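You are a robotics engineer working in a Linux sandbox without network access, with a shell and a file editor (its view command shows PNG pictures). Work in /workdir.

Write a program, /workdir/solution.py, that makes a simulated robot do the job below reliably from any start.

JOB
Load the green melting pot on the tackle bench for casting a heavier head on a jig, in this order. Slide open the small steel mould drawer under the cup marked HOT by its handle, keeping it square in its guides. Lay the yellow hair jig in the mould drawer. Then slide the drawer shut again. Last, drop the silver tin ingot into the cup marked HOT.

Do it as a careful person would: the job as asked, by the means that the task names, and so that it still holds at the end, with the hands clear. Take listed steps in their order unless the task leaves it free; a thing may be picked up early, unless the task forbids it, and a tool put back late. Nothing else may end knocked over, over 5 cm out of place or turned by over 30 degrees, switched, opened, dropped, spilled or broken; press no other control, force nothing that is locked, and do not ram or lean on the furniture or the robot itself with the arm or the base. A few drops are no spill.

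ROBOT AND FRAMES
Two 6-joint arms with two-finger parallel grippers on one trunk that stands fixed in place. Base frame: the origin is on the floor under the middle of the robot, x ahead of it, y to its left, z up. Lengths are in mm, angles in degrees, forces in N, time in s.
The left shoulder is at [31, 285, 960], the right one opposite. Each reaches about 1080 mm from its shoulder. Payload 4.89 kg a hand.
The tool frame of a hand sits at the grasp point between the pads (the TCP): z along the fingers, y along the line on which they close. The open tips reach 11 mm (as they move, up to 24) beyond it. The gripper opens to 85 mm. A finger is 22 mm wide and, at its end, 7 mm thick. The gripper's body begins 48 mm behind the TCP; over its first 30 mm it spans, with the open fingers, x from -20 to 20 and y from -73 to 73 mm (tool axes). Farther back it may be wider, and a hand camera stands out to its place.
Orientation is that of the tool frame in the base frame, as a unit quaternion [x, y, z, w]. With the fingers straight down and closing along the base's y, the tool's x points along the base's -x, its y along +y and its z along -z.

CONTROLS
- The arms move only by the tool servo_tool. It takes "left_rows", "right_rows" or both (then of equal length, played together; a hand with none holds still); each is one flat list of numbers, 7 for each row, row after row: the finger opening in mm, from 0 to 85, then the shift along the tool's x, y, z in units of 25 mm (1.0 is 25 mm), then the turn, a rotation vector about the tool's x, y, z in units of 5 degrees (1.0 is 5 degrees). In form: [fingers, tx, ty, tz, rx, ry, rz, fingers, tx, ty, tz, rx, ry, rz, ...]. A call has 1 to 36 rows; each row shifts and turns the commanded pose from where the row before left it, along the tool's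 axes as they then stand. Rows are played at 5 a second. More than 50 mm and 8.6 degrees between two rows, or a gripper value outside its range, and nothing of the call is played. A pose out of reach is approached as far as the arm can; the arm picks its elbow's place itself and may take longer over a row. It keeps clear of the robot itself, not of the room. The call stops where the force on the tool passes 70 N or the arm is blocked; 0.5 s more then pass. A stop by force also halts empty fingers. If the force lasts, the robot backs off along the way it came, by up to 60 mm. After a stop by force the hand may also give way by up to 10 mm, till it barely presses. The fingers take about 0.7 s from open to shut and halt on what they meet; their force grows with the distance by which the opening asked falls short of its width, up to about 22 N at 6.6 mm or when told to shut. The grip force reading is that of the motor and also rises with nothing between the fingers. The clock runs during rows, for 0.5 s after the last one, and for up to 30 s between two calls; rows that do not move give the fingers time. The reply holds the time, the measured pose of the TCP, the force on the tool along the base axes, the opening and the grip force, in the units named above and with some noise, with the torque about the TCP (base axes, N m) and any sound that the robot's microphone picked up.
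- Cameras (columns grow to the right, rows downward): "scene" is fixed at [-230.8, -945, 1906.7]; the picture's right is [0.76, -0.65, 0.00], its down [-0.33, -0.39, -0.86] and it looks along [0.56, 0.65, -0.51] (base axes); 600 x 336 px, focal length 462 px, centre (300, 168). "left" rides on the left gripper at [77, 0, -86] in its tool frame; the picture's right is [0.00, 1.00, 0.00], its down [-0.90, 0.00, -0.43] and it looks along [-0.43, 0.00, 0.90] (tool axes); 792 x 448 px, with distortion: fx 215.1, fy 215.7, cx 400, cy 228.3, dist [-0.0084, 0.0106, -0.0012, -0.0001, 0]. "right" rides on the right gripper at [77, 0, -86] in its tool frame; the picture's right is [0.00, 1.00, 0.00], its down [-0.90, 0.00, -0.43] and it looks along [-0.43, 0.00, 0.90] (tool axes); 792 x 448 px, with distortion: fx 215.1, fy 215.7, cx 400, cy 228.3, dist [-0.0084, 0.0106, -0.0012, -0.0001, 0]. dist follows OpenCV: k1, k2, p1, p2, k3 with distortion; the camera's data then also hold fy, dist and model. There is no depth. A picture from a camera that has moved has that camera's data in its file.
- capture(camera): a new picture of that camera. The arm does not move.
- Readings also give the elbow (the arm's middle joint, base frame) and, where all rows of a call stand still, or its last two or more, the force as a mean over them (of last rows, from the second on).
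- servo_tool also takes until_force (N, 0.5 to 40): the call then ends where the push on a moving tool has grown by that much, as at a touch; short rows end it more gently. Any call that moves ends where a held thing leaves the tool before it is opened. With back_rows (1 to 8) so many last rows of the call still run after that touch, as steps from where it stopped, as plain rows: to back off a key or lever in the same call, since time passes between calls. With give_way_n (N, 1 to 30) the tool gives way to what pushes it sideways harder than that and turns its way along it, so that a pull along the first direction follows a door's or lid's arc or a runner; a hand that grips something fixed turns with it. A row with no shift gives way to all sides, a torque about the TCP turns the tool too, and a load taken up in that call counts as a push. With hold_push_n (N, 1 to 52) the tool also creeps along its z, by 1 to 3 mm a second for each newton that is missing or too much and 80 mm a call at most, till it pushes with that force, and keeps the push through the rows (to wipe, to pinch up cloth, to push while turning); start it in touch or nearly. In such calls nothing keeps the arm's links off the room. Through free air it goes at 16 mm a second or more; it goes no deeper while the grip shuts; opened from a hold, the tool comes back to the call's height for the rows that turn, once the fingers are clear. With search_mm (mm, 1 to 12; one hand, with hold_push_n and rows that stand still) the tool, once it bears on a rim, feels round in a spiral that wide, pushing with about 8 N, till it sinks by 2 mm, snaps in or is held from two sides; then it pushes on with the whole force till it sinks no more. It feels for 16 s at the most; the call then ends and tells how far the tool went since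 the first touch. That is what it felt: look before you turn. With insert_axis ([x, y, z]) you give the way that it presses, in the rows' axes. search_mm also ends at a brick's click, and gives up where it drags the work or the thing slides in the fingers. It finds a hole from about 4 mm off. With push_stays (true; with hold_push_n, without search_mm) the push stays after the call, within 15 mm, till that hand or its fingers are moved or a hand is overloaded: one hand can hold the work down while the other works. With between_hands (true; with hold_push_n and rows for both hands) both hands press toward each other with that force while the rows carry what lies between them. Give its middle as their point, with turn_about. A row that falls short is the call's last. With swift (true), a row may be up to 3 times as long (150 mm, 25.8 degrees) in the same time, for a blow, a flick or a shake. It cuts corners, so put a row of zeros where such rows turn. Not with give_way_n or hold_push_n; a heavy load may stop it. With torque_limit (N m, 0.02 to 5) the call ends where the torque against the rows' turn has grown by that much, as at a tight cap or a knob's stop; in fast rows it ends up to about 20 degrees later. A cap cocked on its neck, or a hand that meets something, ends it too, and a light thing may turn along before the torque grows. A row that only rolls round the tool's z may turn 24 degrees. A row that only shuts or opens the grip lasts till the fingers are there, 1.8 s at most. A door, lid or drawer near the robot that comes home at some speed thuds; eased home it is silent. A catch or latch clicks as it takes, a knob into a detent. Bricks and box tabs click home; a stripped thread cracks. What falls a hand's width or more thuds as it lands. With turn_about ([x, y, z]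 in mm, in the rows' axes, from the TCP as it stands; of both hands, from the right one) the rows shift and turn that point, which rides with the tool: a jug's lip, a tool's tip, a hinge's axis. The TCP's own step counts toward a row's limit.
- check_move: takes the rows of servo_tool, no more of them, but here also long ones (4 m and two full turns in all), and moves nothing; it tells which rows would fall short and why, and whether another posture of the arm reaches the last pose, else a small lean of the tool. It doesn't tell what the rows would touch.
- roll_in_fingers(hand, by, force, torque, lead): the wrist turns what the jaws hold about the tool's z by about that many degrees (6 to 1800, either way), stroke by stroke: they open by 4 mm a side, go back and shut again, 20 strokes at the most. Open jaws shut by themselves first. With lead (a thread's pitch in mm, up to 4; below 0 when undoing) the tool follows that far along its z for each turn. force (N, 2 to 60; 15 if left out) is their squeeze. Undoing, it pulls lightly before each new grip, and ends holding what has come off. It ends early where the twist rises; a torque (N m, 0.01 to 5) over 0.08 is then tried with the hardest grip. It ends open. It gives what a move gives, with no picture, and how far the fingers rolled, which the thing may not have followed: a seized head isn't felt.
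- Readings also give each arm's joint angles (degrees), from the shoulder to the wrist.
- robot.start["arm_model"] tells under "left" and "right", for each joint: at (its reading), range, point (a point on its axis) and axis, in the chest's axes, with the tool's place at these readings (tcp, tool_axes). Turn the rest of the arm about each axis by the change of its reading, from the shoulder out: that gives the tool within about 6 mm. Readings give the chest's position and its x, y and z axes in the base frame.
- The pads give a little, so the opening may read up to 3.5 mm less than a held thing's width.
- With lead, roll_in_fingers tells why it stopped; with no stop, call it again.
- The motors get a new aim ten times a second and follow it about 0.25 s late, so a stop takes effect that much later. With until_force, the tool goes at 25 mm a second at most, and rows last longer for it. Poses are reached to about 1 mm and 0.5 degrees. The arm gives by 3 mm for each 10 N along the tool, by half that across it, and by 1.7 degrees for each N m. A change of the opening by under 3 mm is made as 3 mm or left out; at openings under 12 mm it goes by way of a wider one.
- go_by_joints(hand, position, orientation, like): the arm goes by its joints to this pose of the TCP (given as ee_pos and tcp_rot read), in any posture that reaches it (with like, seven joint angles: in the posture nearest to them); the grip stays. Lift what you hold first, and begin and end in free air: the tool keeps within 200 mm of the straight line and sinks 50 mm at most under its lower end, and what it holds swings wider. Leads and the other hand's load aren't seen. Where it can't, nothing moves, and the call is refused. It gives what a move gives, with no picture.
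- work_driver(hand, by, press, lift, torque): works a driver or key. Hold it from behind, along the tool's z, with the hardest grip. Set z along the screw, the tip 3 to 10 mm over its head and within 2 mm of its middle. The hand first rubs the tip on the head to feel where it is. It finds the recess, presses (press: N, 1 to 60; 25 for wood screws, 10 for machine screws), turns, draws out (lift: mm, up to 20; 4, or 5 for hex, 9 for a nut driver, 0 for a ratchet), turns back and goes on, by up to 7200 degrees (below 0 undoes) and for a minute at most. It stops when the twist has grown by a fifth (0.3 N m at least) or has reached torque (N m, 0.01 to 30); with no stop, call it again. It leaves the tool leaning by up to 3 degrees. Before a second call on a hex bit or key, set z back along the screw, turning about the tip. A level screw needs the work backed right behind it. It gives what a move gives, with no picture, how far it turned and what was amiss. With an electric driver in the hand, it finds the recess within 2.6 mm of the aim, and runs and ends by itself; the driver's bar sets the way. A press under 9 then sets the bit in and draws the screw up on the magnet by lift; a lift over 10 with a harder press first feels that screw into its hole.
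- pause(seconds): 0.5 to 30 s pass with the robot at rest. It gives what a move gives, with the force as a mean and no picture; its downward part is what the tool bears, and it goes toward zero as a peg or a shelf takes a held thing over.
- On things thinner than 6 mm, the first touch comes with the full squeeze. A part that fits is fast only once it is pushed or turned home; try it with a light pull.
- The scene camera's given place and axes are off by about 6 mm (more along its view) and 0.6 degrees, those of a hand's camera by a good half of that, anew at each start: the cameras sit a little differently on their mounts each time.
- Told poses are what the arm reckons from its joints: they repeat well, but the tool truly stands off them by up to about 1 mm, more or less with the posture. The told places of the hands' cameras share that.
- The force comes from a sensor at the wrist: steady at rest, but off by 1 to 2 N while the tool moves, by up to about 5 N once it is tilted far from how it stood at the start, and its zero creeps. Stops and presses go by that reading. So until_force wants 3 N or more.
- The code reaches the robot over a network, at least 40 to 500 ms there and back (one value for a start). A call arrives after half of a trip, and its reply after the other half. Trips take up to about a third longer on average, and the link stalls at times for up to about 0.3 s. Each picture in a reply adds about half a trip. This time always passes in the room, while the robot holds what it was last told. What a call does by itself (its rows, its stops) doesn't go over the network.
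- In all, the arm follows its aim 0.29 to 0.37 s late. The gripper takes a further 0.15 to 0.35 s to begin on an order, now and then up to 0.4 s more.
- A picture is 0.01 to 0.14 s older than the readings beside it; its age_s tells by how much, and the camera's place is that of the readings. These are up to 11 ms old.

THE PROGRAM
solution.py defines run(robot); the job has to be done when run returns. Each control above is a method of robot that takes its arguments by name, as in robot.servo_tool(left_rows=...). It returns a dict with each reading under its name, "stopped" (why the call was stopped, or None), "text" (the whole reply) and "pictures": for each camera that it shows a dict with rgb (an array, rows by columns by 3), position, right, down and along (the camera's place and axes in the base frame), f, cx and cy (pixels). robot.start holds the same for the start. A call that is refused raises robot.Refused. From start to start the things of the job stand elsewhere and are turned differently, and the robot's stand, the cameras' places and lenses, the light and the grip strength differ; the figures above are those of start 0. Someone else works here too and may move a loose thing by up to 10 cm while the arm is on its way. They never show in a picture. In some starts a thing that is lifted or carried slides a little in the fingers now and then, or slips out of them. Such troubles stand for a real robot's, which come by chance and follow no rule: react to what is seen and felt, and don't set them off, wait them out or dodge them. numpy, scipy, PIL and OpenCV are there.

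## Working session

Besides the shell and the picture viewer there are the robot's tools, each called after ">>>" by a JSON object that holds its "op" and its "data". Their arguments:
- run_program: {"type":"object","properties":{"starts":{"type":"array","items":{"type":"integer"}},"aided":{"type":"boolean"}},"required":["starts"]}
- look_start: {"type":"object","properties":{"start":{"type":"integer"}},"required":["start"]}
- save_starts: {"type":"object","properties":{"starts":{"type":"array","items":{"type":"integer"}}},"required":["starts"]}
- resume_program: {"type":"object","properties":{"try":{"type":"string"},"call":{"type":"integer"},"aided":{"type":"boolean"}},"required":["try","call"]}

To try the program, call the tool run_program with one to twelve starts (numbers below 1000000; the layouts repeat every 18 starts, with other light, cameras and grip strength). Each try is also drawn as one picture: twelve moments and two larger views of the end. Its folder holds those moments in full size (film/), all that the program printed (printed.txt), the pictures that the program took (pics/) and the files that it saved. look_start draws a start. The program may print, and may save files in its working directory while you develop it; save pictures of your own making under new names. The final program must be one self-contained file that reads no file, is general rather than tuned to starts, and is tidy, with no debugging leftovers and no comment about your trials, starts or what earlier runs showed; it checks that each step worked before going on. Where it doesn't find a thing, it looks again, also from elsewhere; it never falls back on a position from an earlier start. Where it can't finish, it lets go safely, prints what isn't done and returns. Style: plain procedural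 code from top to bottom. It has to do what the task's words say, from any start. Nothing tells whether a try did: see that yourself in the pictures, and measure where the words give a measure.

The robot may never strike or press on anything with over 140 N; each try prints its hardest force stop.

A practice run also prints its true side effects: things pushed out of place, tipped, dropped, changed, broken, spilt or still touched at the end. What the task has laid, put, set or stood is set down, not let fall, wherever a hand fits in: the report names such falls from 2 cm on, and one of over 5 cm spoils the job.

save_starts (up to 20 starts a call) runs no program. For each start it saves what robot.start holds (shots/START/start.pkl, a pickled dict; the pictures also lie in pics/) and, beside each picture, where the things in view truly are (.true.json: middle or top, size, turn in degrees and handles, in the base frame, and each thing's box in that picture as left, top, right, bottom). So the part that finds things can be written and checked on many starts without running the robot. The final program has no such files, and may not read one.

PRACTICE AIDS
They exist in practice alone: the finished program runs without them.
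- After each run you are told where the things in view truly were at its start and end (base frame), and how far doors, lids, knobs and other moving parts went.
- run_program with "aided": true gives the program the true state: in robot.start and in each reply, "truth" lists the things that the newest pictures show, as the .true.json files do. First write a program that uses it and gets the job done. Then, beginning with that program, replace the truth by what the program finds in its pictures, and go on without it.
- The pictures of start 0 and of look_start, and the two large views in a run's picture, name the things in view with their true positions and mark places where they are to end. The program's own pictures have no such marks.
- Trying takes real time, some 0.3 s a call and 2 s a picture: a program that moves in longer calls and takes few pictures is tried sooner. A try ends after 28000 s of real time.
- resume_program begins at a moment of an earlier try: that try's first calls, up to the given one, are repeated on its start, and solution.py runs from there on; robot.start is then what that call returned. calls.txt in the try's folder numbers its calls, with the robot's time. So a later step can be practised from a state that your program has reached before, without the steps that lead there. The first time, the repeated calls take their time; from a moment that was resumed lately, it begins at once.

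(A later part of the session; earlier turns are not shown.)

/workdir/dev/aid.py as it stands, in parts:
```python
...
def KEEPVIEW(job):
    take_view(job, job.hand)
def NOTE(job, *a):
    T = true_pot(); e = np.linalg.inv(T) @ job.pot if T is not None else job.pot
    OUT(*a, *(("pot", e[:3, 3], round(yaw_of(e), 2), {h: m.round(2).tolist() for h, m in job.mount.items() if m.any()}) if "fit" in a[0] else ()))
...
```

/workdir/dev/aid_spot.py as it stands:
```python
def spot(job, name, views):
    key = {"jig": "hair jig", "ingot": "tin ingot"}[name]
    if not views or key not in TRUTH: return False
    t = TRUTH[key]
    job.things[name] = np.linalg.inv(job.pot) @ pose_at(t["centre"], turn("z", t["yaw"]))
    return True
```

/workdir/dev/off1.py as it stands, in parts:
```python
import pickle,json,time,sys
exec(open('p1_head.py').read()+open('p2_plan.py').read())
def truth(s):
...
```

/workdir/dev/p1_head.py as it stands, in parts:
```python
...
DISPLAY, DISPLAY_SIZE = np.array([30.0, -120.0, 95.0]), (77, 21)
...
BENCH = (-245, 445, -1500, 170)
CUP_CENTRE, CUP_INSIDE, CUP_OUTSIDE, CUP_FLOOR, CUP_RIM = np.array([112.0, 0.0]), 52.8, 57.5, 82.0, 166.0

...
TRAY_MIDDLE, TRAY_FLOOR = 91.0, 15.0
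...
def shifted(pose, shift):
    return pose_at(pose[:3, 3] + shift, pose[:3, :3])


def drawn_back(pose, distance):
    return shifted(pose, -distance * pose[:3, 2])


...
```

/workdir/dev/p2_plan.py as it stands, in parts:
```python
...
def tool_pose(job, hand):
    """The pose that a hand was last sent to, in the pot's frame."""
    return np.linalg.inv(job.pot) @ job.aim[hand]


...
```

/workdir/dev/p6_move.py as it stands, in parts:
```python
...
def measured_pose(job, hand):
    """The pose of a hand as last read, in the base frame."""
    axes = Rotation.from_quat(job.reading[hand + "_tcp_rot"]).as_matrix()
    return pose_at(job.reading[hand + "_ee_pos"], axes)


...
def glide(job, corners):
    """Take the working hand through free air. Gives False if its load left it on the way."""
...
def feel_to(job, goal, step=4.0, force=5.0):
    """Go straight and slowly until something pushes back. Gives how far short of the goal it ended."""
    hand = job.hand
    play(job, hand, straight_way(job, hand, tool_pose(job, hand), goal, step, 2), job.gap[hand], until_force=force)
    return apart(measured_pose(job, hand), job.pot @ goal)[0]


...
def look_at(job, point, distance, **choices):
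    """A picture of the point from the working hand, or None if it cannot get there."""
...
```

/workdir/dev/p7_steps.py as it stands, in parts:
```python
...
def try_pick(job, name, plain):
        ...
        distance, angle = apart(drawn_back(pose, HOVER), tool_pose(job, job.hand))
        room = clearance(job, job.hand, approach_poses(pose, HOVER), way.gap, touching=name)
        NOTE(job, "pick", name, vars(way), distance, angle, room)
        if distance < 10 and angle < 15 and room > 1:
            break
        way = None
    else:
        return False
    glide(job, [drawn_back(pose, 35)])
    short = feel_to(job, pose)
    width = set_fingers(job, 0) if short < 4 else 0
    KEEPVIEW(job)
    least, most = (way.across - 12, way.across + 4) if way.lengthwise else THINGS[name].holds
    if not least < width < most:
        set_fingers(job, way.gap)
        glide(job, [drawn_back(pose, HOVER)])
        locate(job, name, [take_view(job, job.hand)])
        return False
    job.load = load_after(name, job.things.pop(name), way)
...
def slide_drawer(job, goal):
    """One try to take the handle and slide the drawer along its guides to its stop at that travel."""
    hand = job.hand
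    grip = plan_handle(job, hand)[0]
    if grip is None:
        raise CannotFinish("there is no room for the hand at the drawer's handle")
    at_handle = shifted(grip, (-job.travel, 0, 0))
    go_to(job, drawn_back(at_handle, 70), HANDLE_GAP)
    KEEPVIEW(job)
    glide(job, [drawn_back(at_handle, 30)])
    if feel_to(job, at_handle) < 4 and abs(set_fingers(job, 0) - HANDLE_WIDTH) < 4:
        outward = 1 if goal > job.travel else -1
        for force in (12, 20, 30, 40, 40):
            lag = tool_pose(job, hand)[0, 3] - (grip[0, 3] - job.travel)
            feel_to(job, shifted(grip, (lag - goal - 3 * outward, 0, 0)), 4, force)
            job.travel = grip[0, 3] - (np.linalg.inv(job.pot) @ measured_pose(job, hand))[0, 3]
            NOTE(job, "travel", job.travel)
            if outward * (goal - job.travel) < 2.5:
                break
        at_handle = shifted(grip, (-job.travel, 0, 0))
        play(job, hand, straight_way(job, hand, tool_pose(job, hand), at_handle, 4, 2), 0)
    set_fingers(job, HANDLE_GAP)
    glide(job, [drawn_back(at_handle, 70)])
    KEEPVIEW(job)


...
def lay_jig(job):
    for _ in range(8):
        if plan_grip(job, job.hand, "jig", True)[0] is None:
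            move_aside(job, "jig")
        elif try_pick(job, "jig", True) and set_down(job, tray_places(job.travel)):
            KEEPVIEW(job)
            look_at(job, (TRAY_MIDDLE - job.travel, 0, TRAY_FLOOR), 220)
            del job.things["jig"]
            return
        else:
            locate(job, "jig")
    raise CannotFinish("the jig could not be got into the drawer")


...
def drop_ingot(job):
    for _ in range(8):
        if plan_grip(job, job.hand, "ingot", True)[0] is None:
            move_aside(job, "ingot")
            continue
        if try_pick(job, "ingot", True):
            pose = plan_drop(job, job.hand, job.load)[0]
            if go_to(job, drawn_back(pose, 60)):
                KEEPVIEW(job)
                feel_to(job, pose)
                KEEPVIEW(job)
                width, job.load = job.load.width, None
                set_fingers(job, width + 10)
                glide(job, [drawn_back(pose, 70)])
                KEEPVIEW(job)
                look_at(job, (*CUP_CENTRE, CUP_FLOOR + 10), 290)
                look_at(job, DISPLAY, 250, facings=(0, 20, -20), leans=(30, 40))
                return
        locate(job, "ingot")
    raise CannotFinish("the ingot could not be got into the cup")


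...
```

View /tmp/a.png

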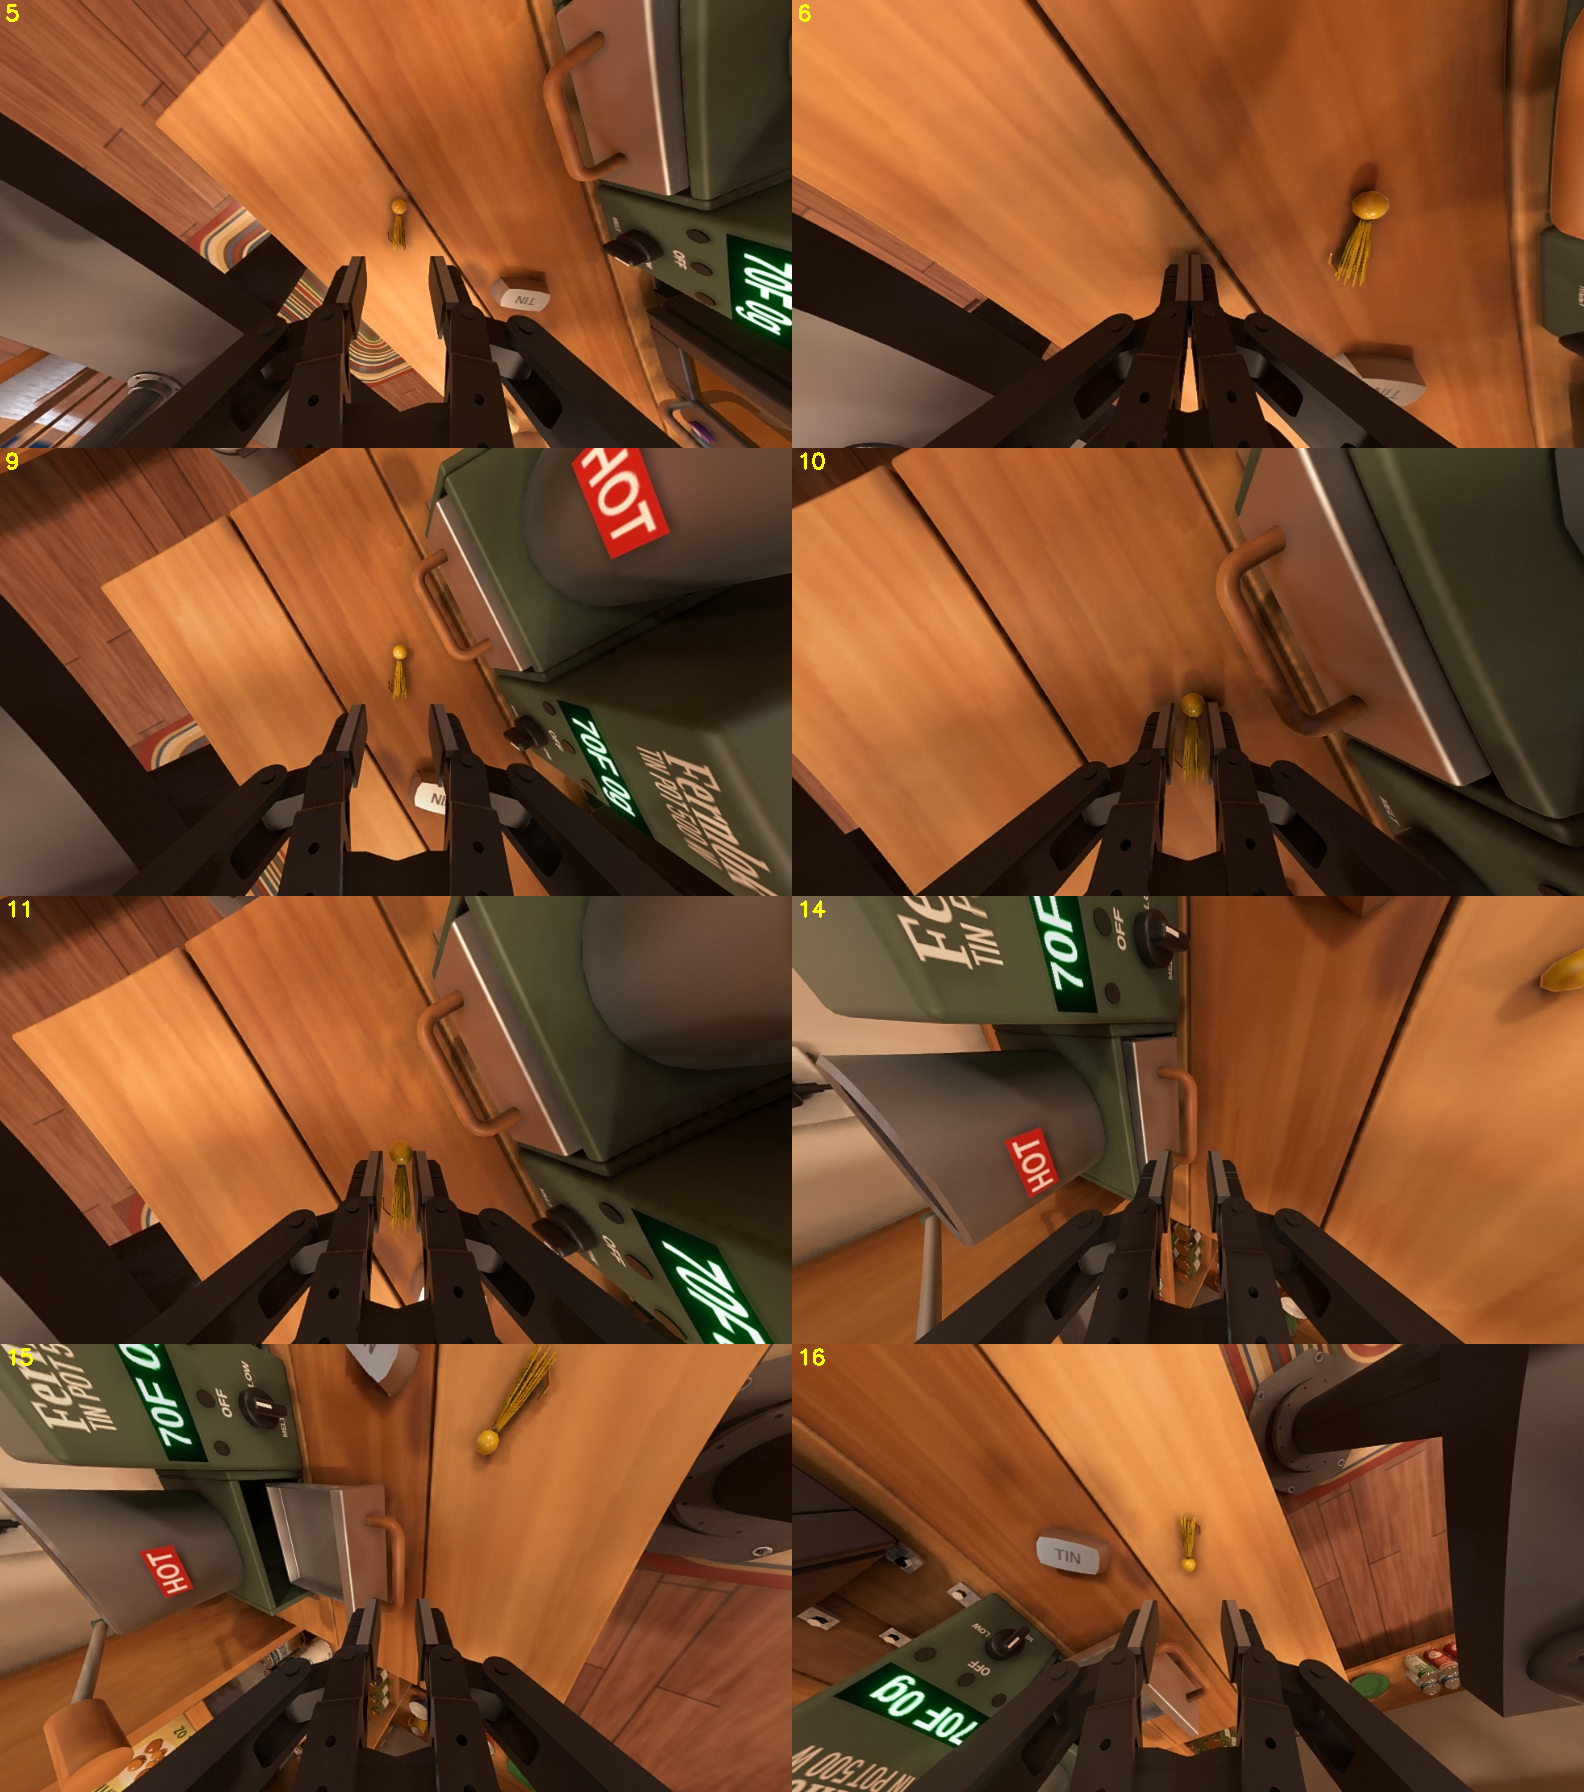

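View /tmp/b.png

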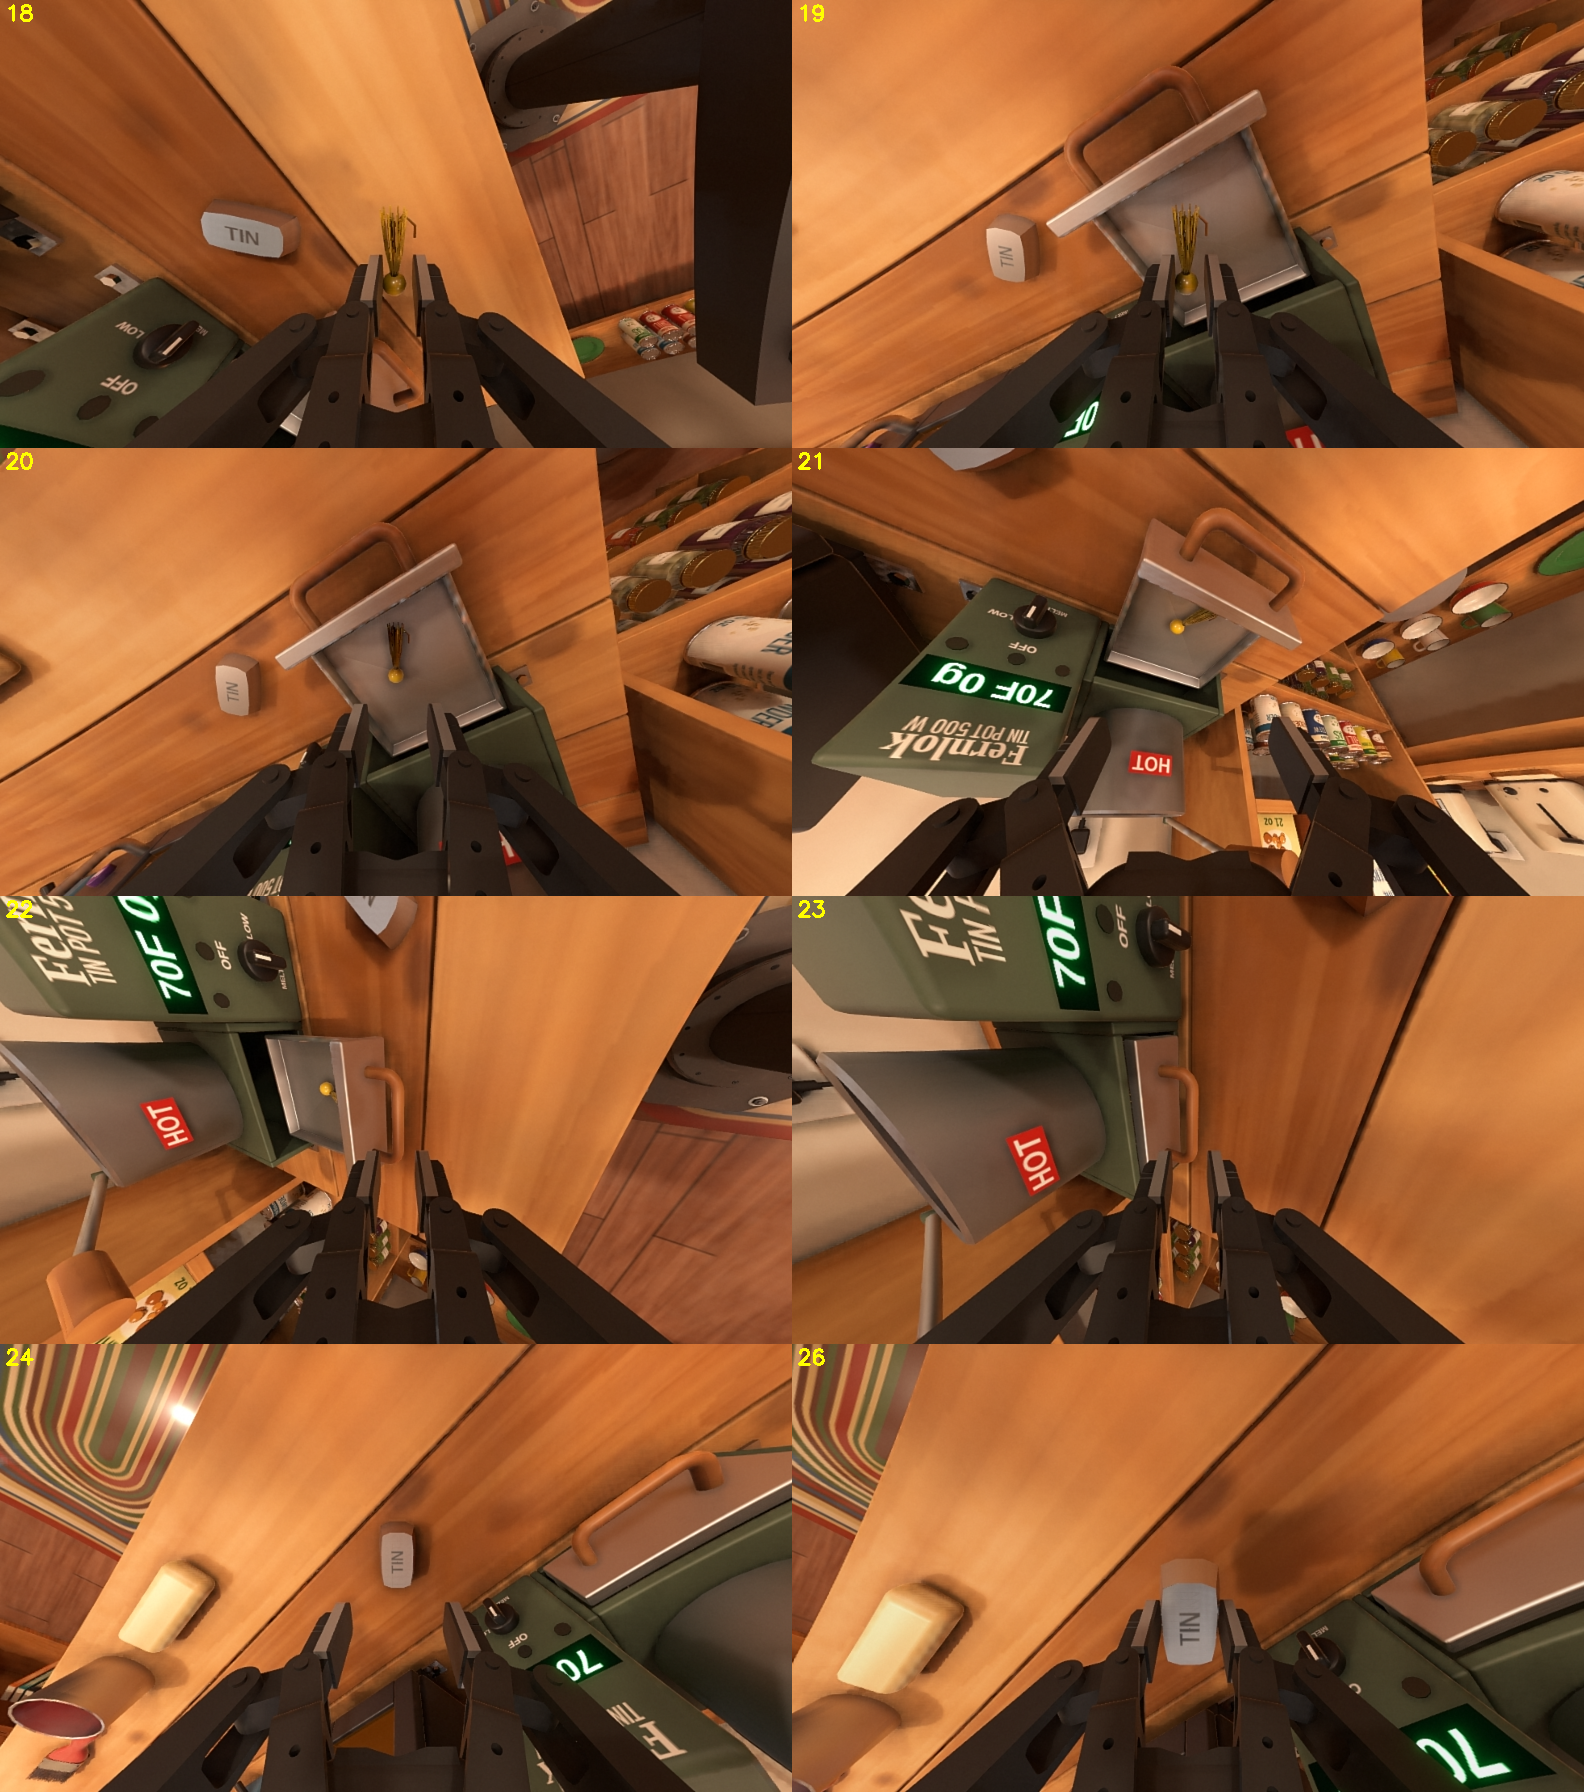

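View /tmp/c.png

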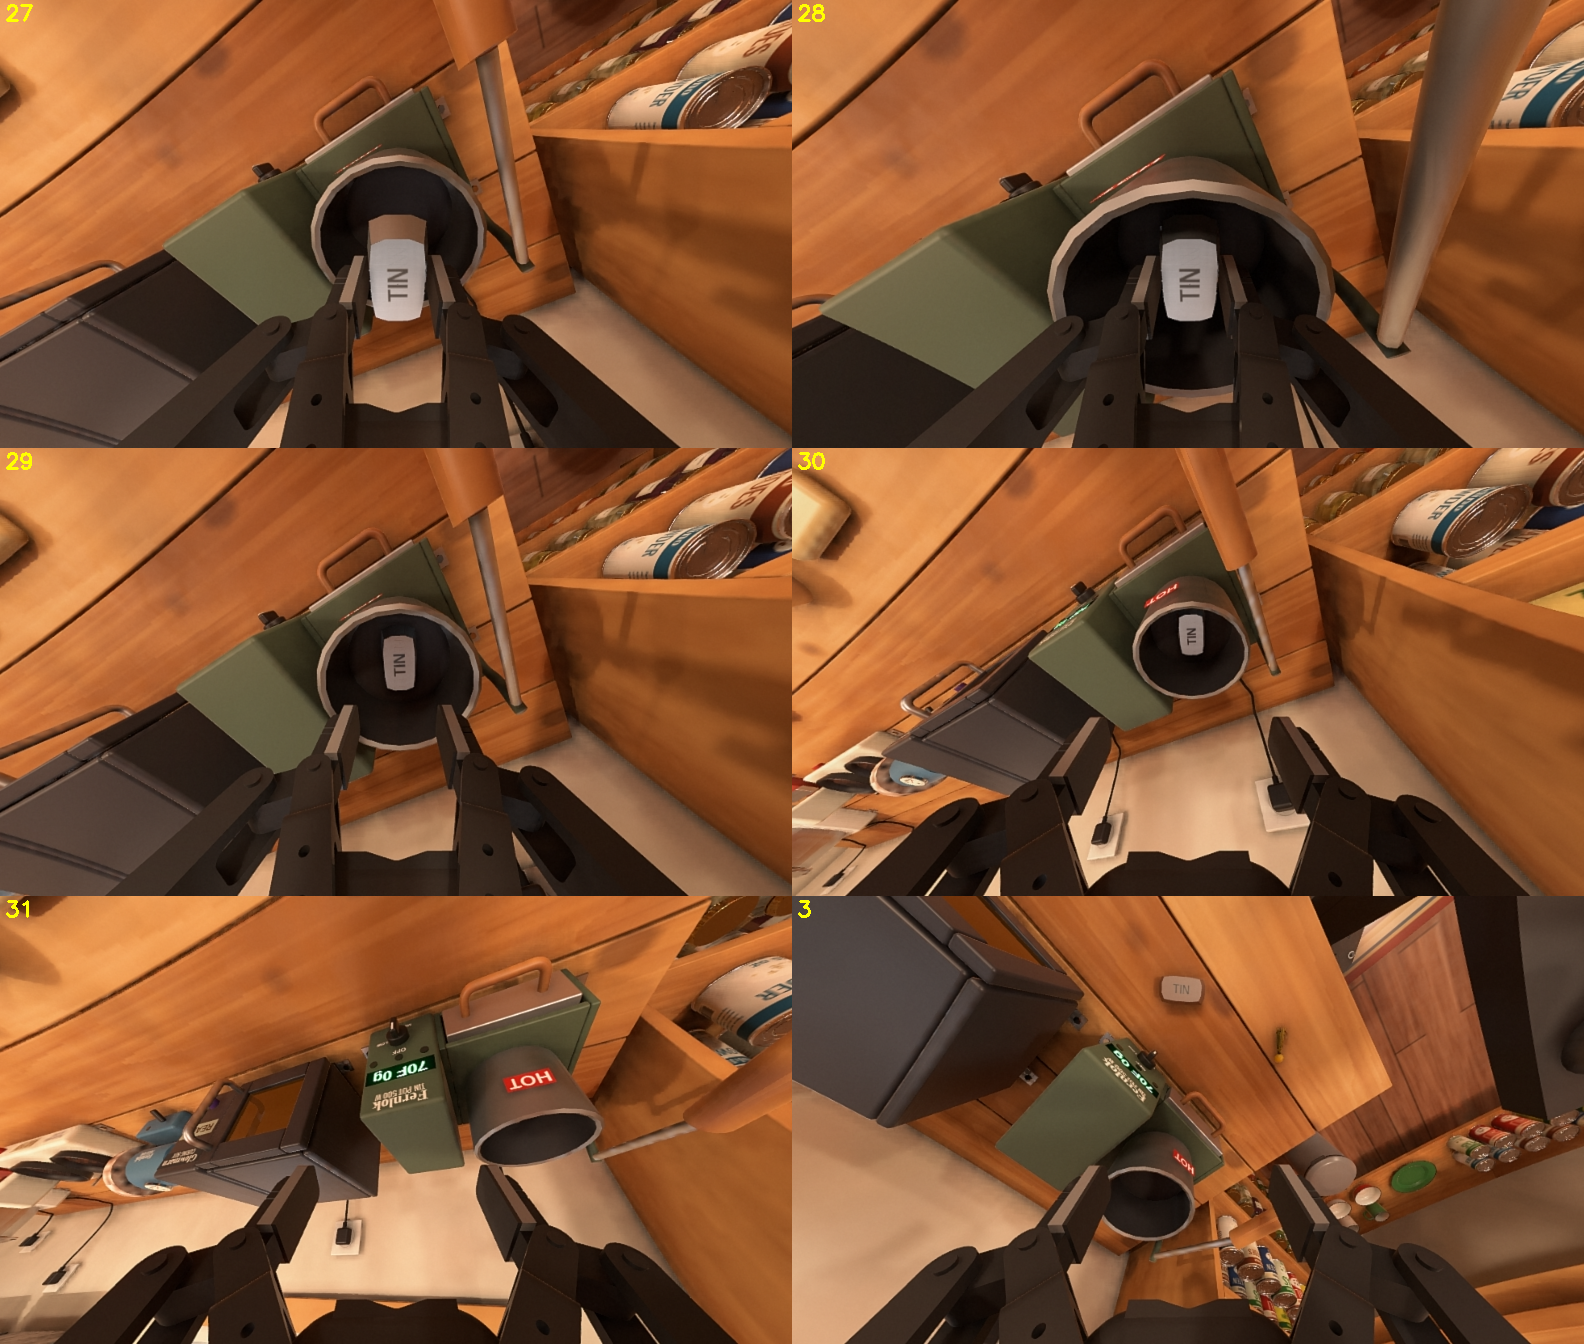

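```bash
cd /workdir/dev; python3 - <<'E'
import re
s=open('p1_head.py').read()
s=s.replace("52.8, 57.5, 82.0, 166.0","52.8, 57.5, 106.0, 166.0")
open('p1_head.py','w').write(s)
s=open('p7_steps.py').read()
old=s[s.index("        for force in (12, 20, 30, 40, 40):"):s.index("        at_handle = shifted(grip, (-job.travel, 0, 0))\n        play")]
new='''        for force in (12, 12, 20, 30, 40, 40):
            lag = tool_pose(job, hand)[0, 3] - (grip[0, 3] - job.travel)
            beyond, step = (3, 0.8) if outward * (goal - job.travel) < 12 else (-6, 4)
            feel_to(job, shifted(grip, (lag - goal - beyond * outward, 0, 0)), step, force)
            job.travel = grip[0, 3] - (np.linalg.inv(job.pot) @ measured_pose(job, hand))[0, 3]
            NOTE(job, "travel", job.travel)
            if outward * (goal - job.travel) < 2.5 and beyond > 0:
                break
'''
s=s.replace(old,new)
s=s.replace('''                look_at(job, (*CUP_CENTRE, CUP_FLOOR + 10), 290)
                look_at(job, DISPLAY, 250, facings=(0, 20, -20), leans=(30, 40))
''','')
s=s.replace('''            look_at(job, (TRAY_MIDDLE - job.travel, 0, TRAY_FLOOR), 220)
''','')
s=s.replace('''    glide(job, [drawn_back(pose, 35)])
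    short = feel_to''','''    glide(job, [drawn_back(pose, 35)])
    KEEPVIEW(job)
    short = feel_to''')
open('p7_steps.py','w').write(s)
E
cat > build.sh <<'E'
#!/bin/bash
cd /workdir/dev
if [ "$1" = aided ]; then cat p1_head.py p2_plan.py p3_see.py p4_fit.py p6_move.py p7_steps.py aid.py aid_spot.py > ../solution.py
else cat p1_head.py p2_plan.py p3_see.py p4_fit.py p5_spot.py p6_move.py p7_steps.py aid.py > ../solution.py; fi
python3 -m py_compile ../solution.py
E
chmod +x build.sh; ./build.sh aided; df -h /workdir | tail -1
```

```text
/dev/vda        252G  1.7G   80G   3% /
```

>>> {"op": "run_program", "data": {"starts": [0,1,2,3,4,5,6,8,10], "aided": true}}

```text
start 0: the program ran to its end; ended at 156 s after 89 calls; force stops 0; side effects: none; picture: runs/008_start0/film.png
truly, at the start (base frame, mm): sinker mould slide middle [873.0, 0.0, 886.0], slid to 0.0 (shut 0.0, open 109.0); hair jig middle [677.0, 49.0, 867.0], turned -35.0 degrees; sinker mould slide inside top [903.0, 0.0, 875.0], turned -90.0 degrees; tin ingot middle [648.0, -92.0, 868.0], turned -115.0 degrees; melting pot middle [916.0, -45.0, 943.0], turned 90.0 degrees; wooden lure blank middle [648.0, -250.0, 871.0], turned -90.0 degrees
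truly, at the end (base frame, mm): sinker mould slide middle [873.0, 0.0, 886.0], slid to 0.0 (shut 0.0, open 109.0); hair jig middle [885.0, -1.0, 882.0], turned -30.0 degrees; tin ingot middle [921.0, 1.0, 974.0], turned -135.0 degrees; melting pot middle [916.0, -45.0, 943.0], turned 90.0 degrees
truly, parts that move: sinker mould slide slides from 0 (shut) to 109 (open) mm: 0 at the start, 0 to 108.8 on the way, 0 at the end; pour lever turns from 0 (shut) to 22 (open) degrees: -0 at the start, -0 to -0 on the way, -0 at the end; melting pot dial turns from 0 (shut) to 200 (open) degrees: 0 at the start, 0 to 0 on the way, 0 at the end; curing box door turns from 0 (shut) to 110 (open) degrees: 0 at the start, 0 to 0 on the way, 0 at the end; curing start button slides from 0 (shut) to 4 (open) mm: -0 at the start, -0 to -0 on the way, -0 at the end; midges drawer slides from 0 (shut) to 93 (open) mm: 0 at the start, 0 to 0 on the way, 0 at the end; pike plugs drawer slides from 0 (shut) to 296 (open) mm: 0 at the start, 0 to 0 on the way, 0 at the end; bass plugs drawer slides from 0 (shut) to 296 (open) mm: 0 at the start, 0 to 0 on the way, 0 at the end
Done

start 1: the program ran to its end; ended at 173 s after 89 calls; force stops 0; side effects: none; picture: runs/008_start1/film.png
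truly, at the start (base frame, mm): sinker mould slide middle [758.0, 51.0, 886.0], slid to 0.0 (shut 0.0, open 109.0); hair jig middle [646.0, -175.0, 867.0], turned 22.0 degrees; tin ingot middle [698.0, 138.0, 868.0], turned -156.0 degrees; melting pot middle [821.0, 50.0, 943.0], turned 135.0 degrees; pour lever middle [684.0, 82.0, 1056.0], turned to -0.0 degrees (shut 0.0, open 22.0); corn meal box middle [653.0, 390.0, 1105.0], turned -40.0 degrees; canning jar middle [601.0, 438.0, 1361.0], turned -50.0 degrees; rolled oats box middle [540.0, 497.0, 1115.0], turned -57.0 degrees; lid middle [601.0, 438.0, 1419.0], turned -50.0 degrees; canning jar middle [535.0, 507.0, 1361.0], turned -39.0 degrees; corn meal box middle [730.0, 471.0, 1105.0], turned -59.0 degrees; canning jar middle [466.0, 575.0, 1361.0], turned -44.0 degrees
truly, at the end (base frame, mm): sinker mould slide middle [758.0, 51.0, 886.0], slid to 0.0 (shut 0.0, open 109.0); hair jig middle [765.0, 61.0, 882.0], turned 15.0 degrees; tin ingot middle [795.0, 85.0, 974.0], turned -162.0 degrees; melting pot middle [821.0, 50.0, 943.0], turned 135.0 degrees; canning jar middle [466.0, 575.0, 1361.0], turned -44.0 degrees; canning jar middle [396.0, 640.0, 1361.0], turned -50.0 degrees; canning jar middle [535.0, 507.0, 1361.0], turned -39.0 degrees; saltine crackers box middle [432.0, 605.0, 1120.0], turned -38.0 degrees; canning jar middle [330.0, 706.0, 1361.0], turned -48.0 degrees; rolled oats box middle [540.0, 497.0, 1115.0], turned -57.0 degrees; canning jar middle [601.0, 438.0, 1361.0], turned -50.0 degrees; lid middle [601.0, 438.0, 1419.0], turned -50.0 degrees; fish batter box middle [327.0, 712.0, 1100.0], turned -57.0 degrees; canning jar middle [265.0, 775.0, 1361.0], turned -59.0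 degrees; saltine crackers box middle [518.0, 689.0, 1120.0], turned -32.0 degrees; rolled oats box middle [623.0, 577.0, 1115.0], turned -32.0 degrees
truly, parts that move: sinker mould slide slides from 0 (shut) to 109 (open) mm: 0 at the start, 0 to 108.8 on the way, 0 at the end; pour lever turns from 0 (shut) to 22 (open) degrees: -0 at the start, -0 to -0 on the way, -0 at the end; melting pot dial turns from 0 (shut) to 200 (open) degrees: 0 at the start, 0 to 0 on the way, 0 at the end; curing box door turns from 0 (shut) to 110 (open) degrees: 0 at the start, 0 to 0 on the way, 0 at the end; pike plugs drawer slides from 0 (shut) to 296 (open) mm: 0 at the start, 0 to 0 on the way, 0 at the end; curing start button slides from 0 (shut) to 4 (open) mm: -0 at the start, -0 to -0 on the way, -0 at the end
Done

start 2: the program ran to its end; ended at 194 s after 91 calls; force stops 0; side effects: none; picture: runs/008_start2/film.png
truly, at the start (base frame, mm): sinker mould slide middle [623.0, 100.0, 886.0], slid to 0.0 (shut 0.0, open 109.0); hair jig middle [402.0, 64.0, 867.0], turned 72.0 degrees; tin ingot middle [396.0, 250.0, 868.0], turned 130.0 degrees; melting pot middle [665.0, 55.0, 943.0], turned 90.0 degrees; pour lever middle [591.0, 175.0, 1056.0], turned to -0.0 degrees (shut 0.0, open 22.0); melting pot dial middle [573.0, -20.0, 900.0], turned to 0.0 degrees (shut 0.0, open 200.0); curing box door middle [588.0, -218.0, 955.0], turned to 0.0 degrees (shut 0.0, open 110.0); wooden lure blank middle [398.0, -200.0, 871.0], turned -90.0 degrees; corn meal box middle [788.0, 414.0, 1105.0], turned -85.0 degrees
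truly, at the end (base frame, mm): sinker mould slide middle [622.0, 100.0, 886.0], slid to 0.0 (shut 0.0, open 109.0); tin ingot middle [664.0, 99.0, 974.0], turned 1.0 degrees; melting pot middle [665.0, 55.0, 943.0], turned 90.0 degrees; pot of red paint middle [398.0, -350.0, 885.0], turned -90.0 degrees
truly, parts that move: sinker mould slide slides from 0 (shut) to 109 (open) mm: 0 at the start, 0 to 108.8 on the way, 0 at the end; pour lever turns from 0 (shut) to 22 (open) degrees: -0 at the start, -0 to -0 on the way, -0 at the end; melting pot dial turns from 0 (shut) to 200 (open) degrees: 0 at the start, 0 to 0 on the way, 0 at the end; curing box door turns from 0 (shut) to 110 (open) degrees: 0 at the start, 0 to 0 on the way, 0 at the end; midges drawer slides from 0 (shut) to 93 (open) mm: 0 at the start, 0 to 0 on the way, 0 at the end; curing start button slides from 0 (shut) to 4 (open) mm: -0 at the start, -0 to -0 on the way, -0 at the end; leeches drawer slides from 0 (shut) to 93 (open) mm: 0 at the start, 0 to 0 on the way, 0 at the end; pike plugs drawer slides from 0 (shut) to 296 (open) mm: 0 at the start, 0 to 0 on the way, 0 at the end
Done

start 3: the program ran to its end; ended at 153 s after 72 calls; force stops 0; side effects: none; picture: runs/008_start3/film.png
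truly, at the start (base frame, mm): sinker mould slide middle [823.0, 50.0, 886.0], slid to 0.0 (shut 0.0, open 109.0); hair jig middle [615.0, 206.0, 867.0], turned 39.0 degrees; tin ingot middle [661.0, -53.0, 868.0], turned -149.0 degrees; melting pot middle [866.0, 5.0, 943.0], turned 90.0 degrees
truly, at the end (base frame, mm): sinker mould slide middle [823.0, 50.0, 886.0], slid to 0.0 (shut 0.0, open 109.0); tin ingot middle [870.0, 52.0, 974.0], turned 173.0 degrees; melting pot middle [866.0, 5.0, 943.0], turned 90.0 degrees
truly, parts that move: sinker mould slide slides from 0 (shut) to 109 (open) mm: 0 at the start, 0 to 108.8 on the way, 0 at the end; pour lever turns from 0 (shut) to 22 (open) degrees: -0 at the start, -0 to -0 on the way, -0 at the end; melting pot dial turns from 0 (shut) to 200 (open) degrees: -0 at the start, -0 to -0 on the way, -0 at the end; curing box door turns from 0 (shut) to 110 (open) degrees: 0 at the start, 0 to 0 on the way, 0 at the end; curing start button slides from 0 (shut) to 4 (open) mm: -0 at the start, -0 to -0 on the way, -0 at the end; midges drawer slides from 0 (shut) to 93 (open) mm: 0 at the start, 0 to 0 on the way, 0 at the end; leeches drawer slides from 0 (shut) to 93 (open) mm: 0 at the start, 0 to 0 on the way, 0 at the end; pike plugs drawer slides from 0 (shut) to 296 (open) mm: 0 at the start, 0 to 0 on the way, 0 at the end
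Done

start 4: the program ran to its end; ended at 140 s after 73 calls; force stops 0; side effects: none; picture: runs/008_start4/film.png
truly, at the start (base frame, mm): sinker mould slide middle [573.0, 0.0, 886.0], slid to 0.0 (shut 0.0, open 109.0); hair jig middle [473.0, -122.0, 867.0], turned -104.0 degrees; tin ingot middle [311.0, 143.0, 868.0], turned -7.0 degrees; melting pot middle [616.0, -45.0, 943.0], turned 90.0 degrees; pour lever middle [541.0, 74.0, 1056.0], turned to -0.0 degrees (shut 0.0, open 22.0); curing box door middle [537.0, -318.0, 955.0], turned to 0.0 degrees (shut 0.0, open 110.0); melting pot dial middle [523.0, -120.0, 900.0], turned to -0.0 degrees (shut 0.0, open 200.0); wooden lure blank middle [318.0, -360.0, 871.0], turned -90.0 degrees; curing start button middle [532.0, -445.0, 910.0], slid to -0.0 (shut 0.0, open 4.0); canning jar middle [735.0, 385.0, 1361.0], turned -95.0 degrees
truly, at the end (base frame, mm): sinker mould slide middle [573.0, 0.0, 886.0], slid to 0.0 (shut 0.0, open 109.0); hair jig middle [594.0, 1.0, 882.0], turned 180.0 degrees; tin ingot middle [616.0, 0.0, 974.0], turned 3.0 degrees; melting pot middle [616.0, -45.0, 943.0], turned 90.0 degrees; pot of red paint middle [318.0, -510.0, 885.0], turned -90.0 degrees; wooden lure blank middle [318.0, -360.0, 871.0], turned -90.0 degrees; curing box door middle [537.0, -318.0, 955.0], turned to 0.0 degrees (shut 0.0, open 110.0); canning jar middle [735.0, 385.0, 1361.0], turned -95.0 degrees; canning jar middle [736.0, 480.0, 1361.0], turned -84.0 degrees; curing start button middle [532.0, -445.0, 910.0], slid to -0.0 (shut 0.0, open 4.0)
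truly, parts that move: sinker mould slide slides from 0 (shut) to 109 (open) mm: 0 at the start, 0 to 108.8 on the way, 0 at the end; pour lever turns from 0 (shut) to 22 (open) degrees: -0 at the start, -0 to -0 on the way, -0 at the end; curing box door turns from 0 (shut) to 110 (open) degrees: 0 at the start, 0 to 0 on the way, 0 at the end; melting pot dial turns from 0 (shut) to 200 (open) degrees: -0 at the start, -0 to -0 on the way, -0 at the end; curing start button slides from 0 (shut) to 4 (open) mm: -0 at the start, -0 to -0 on the way, -0 at the end; midges drawer slides from 0 (shut) to 93 (open) mm: 0 at the start, 0 to 0 on the way, 0 at the end; leeches drawer slides from 0 (shut) to 93 (open) mm: 0 at the start, 0 to 0 on the way, 0 at the end; pike plugs drawer slides from 0 (shut) to 296 (open) mm: 0 at the start, 0 to 0 on the way, 0 at the end
Done

start 5: the program ran to its end; ended at 166 s after 87 calls; force stops 0; side effects: none; picture: runs/008_start5/film.png
truly, at the start (base frame, mm): sinker mould slide middle [773.0, 100.0, 886.0], slid to 0.0 (shut 0.0, open 109.0); hair jig middle [693.0, -82.0, 867.0], turned 146.0 degrees; tin ingot middle [482.0, -60.0, 868.0], turned 12.0 degrees; melting pot middle [816.0, 55.0, 943.0], turned 90.0 degrees; pour lever middle [741.0, 174.0, 1056.0], turned to -0.0 degrees (shut 0.0, open 22.0)
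truly, at the end (base frame, mm): sinker mould slide middle [773.0, 100.0, 886.0], slid to 0.0 (shut 0.0, open 109.0); tin ingot middle [813.0, 100.0, 974.0], turned -1.0 degrees; melting pot middle [816.0, 55.0, 943.0], turned 90.0 degrees
truly, parts that move: sinker mould slide slides from 0 (shut) to 109 (open) mm: 0 at the start, 0 to 108.8 on the way, 0 at the end; pour lever turns from 0 (shut) to 22 (open) degrees: -0 at the start, -0 to -0 on the way, -0 at the end; melting pot dial turns from 0 (shut) to 200 (open) degrees: -0 at the start, -0 to -0 on the way, -0 at the end; curing box door turns from 0 (shut) to 110 (open) degrees: 0 at the start, 0 to 0 on the way, 0 at the end; midges drawer slides from 0 (shut) to 93 (open) mm: 0 at the start, 0 to 0 on the way, 0 at the end; curing start button slides from 0 (shut) to 4 (open) mm: -0 at the start, -0 to -0 on the way, -0 at the end; leeches drawer slides from 0 (shut) to 93 (open) mm: 0 at the start, 0 to 0 on the way, 0 at the end; pike plugs drawer slides from 0 (shut) to 296 (open) mm: 0 at the start, 0 to 0 on the way, 0 at the end
Done

start 6: the program ran to its end; ended at 178 s after 103 calls; force stops 0; side effects: none; picture: runs/008_start6/film.png
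truly, at the start (base frame, mm): sinker mould slide middle [823.0, -50.0, 886.0], slid to 0.0 (shut 0.0, open 109.0); hair jig middle [691.0, -132.0, 867.0], turned 15.0 degrees; tin ingot middle [615.0, 53.0, 868.0], turned -138.0 degrees; melting pot middle [866.0, -95.0, 943.0], turned 90.0 degrees; pour lever middle [791.0, 24.0, 1056.0], turned to -0.0 degrees (shut 0.0, open 22.0)
truly, at the end (base frame, mm): sinker mould slide middle [823.0, -50.0, 886.0], slid to 0.0 (shut 0.0, open 109.0); hair jig middle [835.0, -49.0, 882.0], turned -30.0 degrees; tin ingot middle [867.0, -46.0, 974.0], turned -162.0 degrees; melting pot middle [866.0, -95.0, 943.0], turned 90.0 degrees
truly, parts that move: sinker mould slide slides from 0 (shut) to 109 (open) mm: 0 at the start, 0 to 108.8 on the way, 0 at the end; pour lever turns from 0 (shut) to 22 (open) degrees: -0 at the start, -0 to -0 on the way, -0 at the end; melting pot dial turns from 0 (shut) to 200 (open) degrees: -0 at the start, -0 to -0 on the way, -0 at the end; curing box door turns from 0 (shut) to 110 (open) degrees: 0 at the start, 0 to 0 on the way, 0 at the end; midges drawer slides from 0 (shut) to 93 (open) mm: 0 at the start, 0 to 0 on the way, 0 at the end; leeches drawer slides from 0 (shut) to 93 (open) mm: 0 at the start, 0 to 0 on the way, 0 at the end; curing start button slides from 0 (shut) to 4 (open) mm: -0 at the start, -0 to -0 on the way, -0 at the end; pike plugs drawer slides from 0 (shut) to 296 (open) mm: 0 at the start, 0 to 0 on the way, 0 at the end
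The jig slipped out of the fingers.
Done

start 8: the program ran to its end; ended at 137 s after 73 calls; force stops 0; side effects: none; picture: runs/008_start8/film.png
truly, at the start (base frame, mm): sinker mould slide middle [673.0, 100.0, 886.0], slid to 0.0 (shut 0.0, open 109.0); hair jig middle [410.0, 33.0, 867.0], turned -160.0 degrees; tin ingot middle [546.0, -81.0, 868.0], turned -30.0 degrees; melting pot middle [715.0, 55.0, 943.0], turned 90.0 degrees; pour lever middle [641.0, 175.0, 1056.0], turned to -0.0 degrees (shut 0.0, open 22.0); curing box door middle [638.0, -218.0, 955.0], turned to 0.0 degrees (shut 0.0, open 110.0); wooden lure blank middle [491.0, -260.0, 871.0], turned -90.0 degrees; corn meal box middle [838.0, 414.0, 1105.0], turned -85.0 degrees; curing start button middle [632.0, -345.0, 910.0], slid to -0.0 (shut 0.0, open 4.0); melting pot dial middle [623.0, -20.0, 900.0], turned to -0.0 degrees (shut 0.0, open 200.0)
truly, at the end (base frame, mm): sinker mould slide middle [673.0, 100.0, 886.0], slid to 0.0 (shut 0.0, open 109.0); tin ingot middle [716.0, 97.0, 974.0], turned -9.0 degrees; melting pot middle [715.0, 55.0, 943.0], turned 90.0 degrees
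truly, parts that move: sinker mould slide slides from 0 (shut) to 109 (open) mm: 0 at the start, 0 to 108.8 on the way, 0 at the end; pour lever turns from 0 (shut) to 22 (open) degrees: -0 at the start, -0 to -0 on the way, -0 at the end; curing box door turns from 0 (shut) to 110 (open) degrees: 0 at the start, 0 to 0 on the way, 0 at the end; curing start button slides from 0 (shut) to 4 (open) mm: -0 at the start, -0 to -0 on the way, -0 at the end; melting pot dial turns from 0 (shut) to 200 (open) degrees: -0 at the start, -0 to -0 on the way, -0 at the end; midges drawer slides from 0 (shut) to 93 (open) mm: 0 at the start, 0 to 0 on the way, 0 at the end; leeches drawer slides from 0 (shut) to 93 (open) mm: 0 at the start, 0 to 0 on the way, 0 at the end; pike plugs drawer slides from 0 (shut) to 296 (open) mm: 0 at the start, 0 to 0 on the way, 0 at the end
Done

start 10: the program ran to its end; ended at 198 s after 116 calls; force stops 0; side effects: none; picture: runs/008_start10/film.png
truly, at the start (base frame, mm): sinker mould slide middle [673.0, 100.0, 886.0], slid to 0.0 (shut 0.0, open 109.0); hair jig middle [606.0, 180.0, 867.0], turned -38.0 degrees; tin ingot middle [378.0, 213.0, 868.0], turned 8.0 degrees; melting pot middle [715.0, 55.0, 943.0], turned 90.0 degrees; pour lever middle [641.0, 175.0, 1056.0], turned to -0.0 degrees (shut 0.0, open 22.0); melting pot dial middle [623.0, -20.0, 900.0], turned to 0.0 degrees (shut 0.0, open 200.0); curing box door middle [638.0, -218.0, 955.0], turned to 0.0 degrees (shut 0.0, open 110.0); wooden lure blank middle [495.0, -260.0, 871.0], turned -90.0 degrees
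truly, at the end (base frame, mm): sinker mould slide middle [673.0, 100.0, 886.0], slid to 0.0 (shut 0.0, open 109.0); tin ingot middle [716.0, 103.0, 974.0], turned 101.0 degrees; melting pot middle [715.0, 55.0, 943.0], turned 90.0 degrees
truly, parts that move: sinker mould slide slides from 0 (shut) to 109 (open) mm: 0 at the start, 0 to 108.8 on the way, 0 at the end; pour lever turns from 0 (shut) to 22 (open) degrees: -0 at the start, -0 to -0 on the way, -0 at the end; melting pot dial turns from 0 (shut) to 200 (open) degrees: 0 at the start, 0 to 0 on the way, 0 at the end; curing box door turns from 0 (shut) to 110 (open) degrees: 0 at the start, 0 to 0 on the way, 0 at the end; curing start button slides from 0 (shut) to 4 (open) mm: -0 at the start, -0 to -0 on the way, -0 at the end; ice spoons drawer slides from 0 (shut) to 296 (open) mm: 0 at the start, 0 to 0 on the way, 0 at the end; pike plugs drawer slides from 0 (shut) to 296 (open) mm: 0 at the start, 0 to 0 on the way, 0 at the end
The jig slipped out of the fingers.
The ingot slipped out of the fingers.
Done
```

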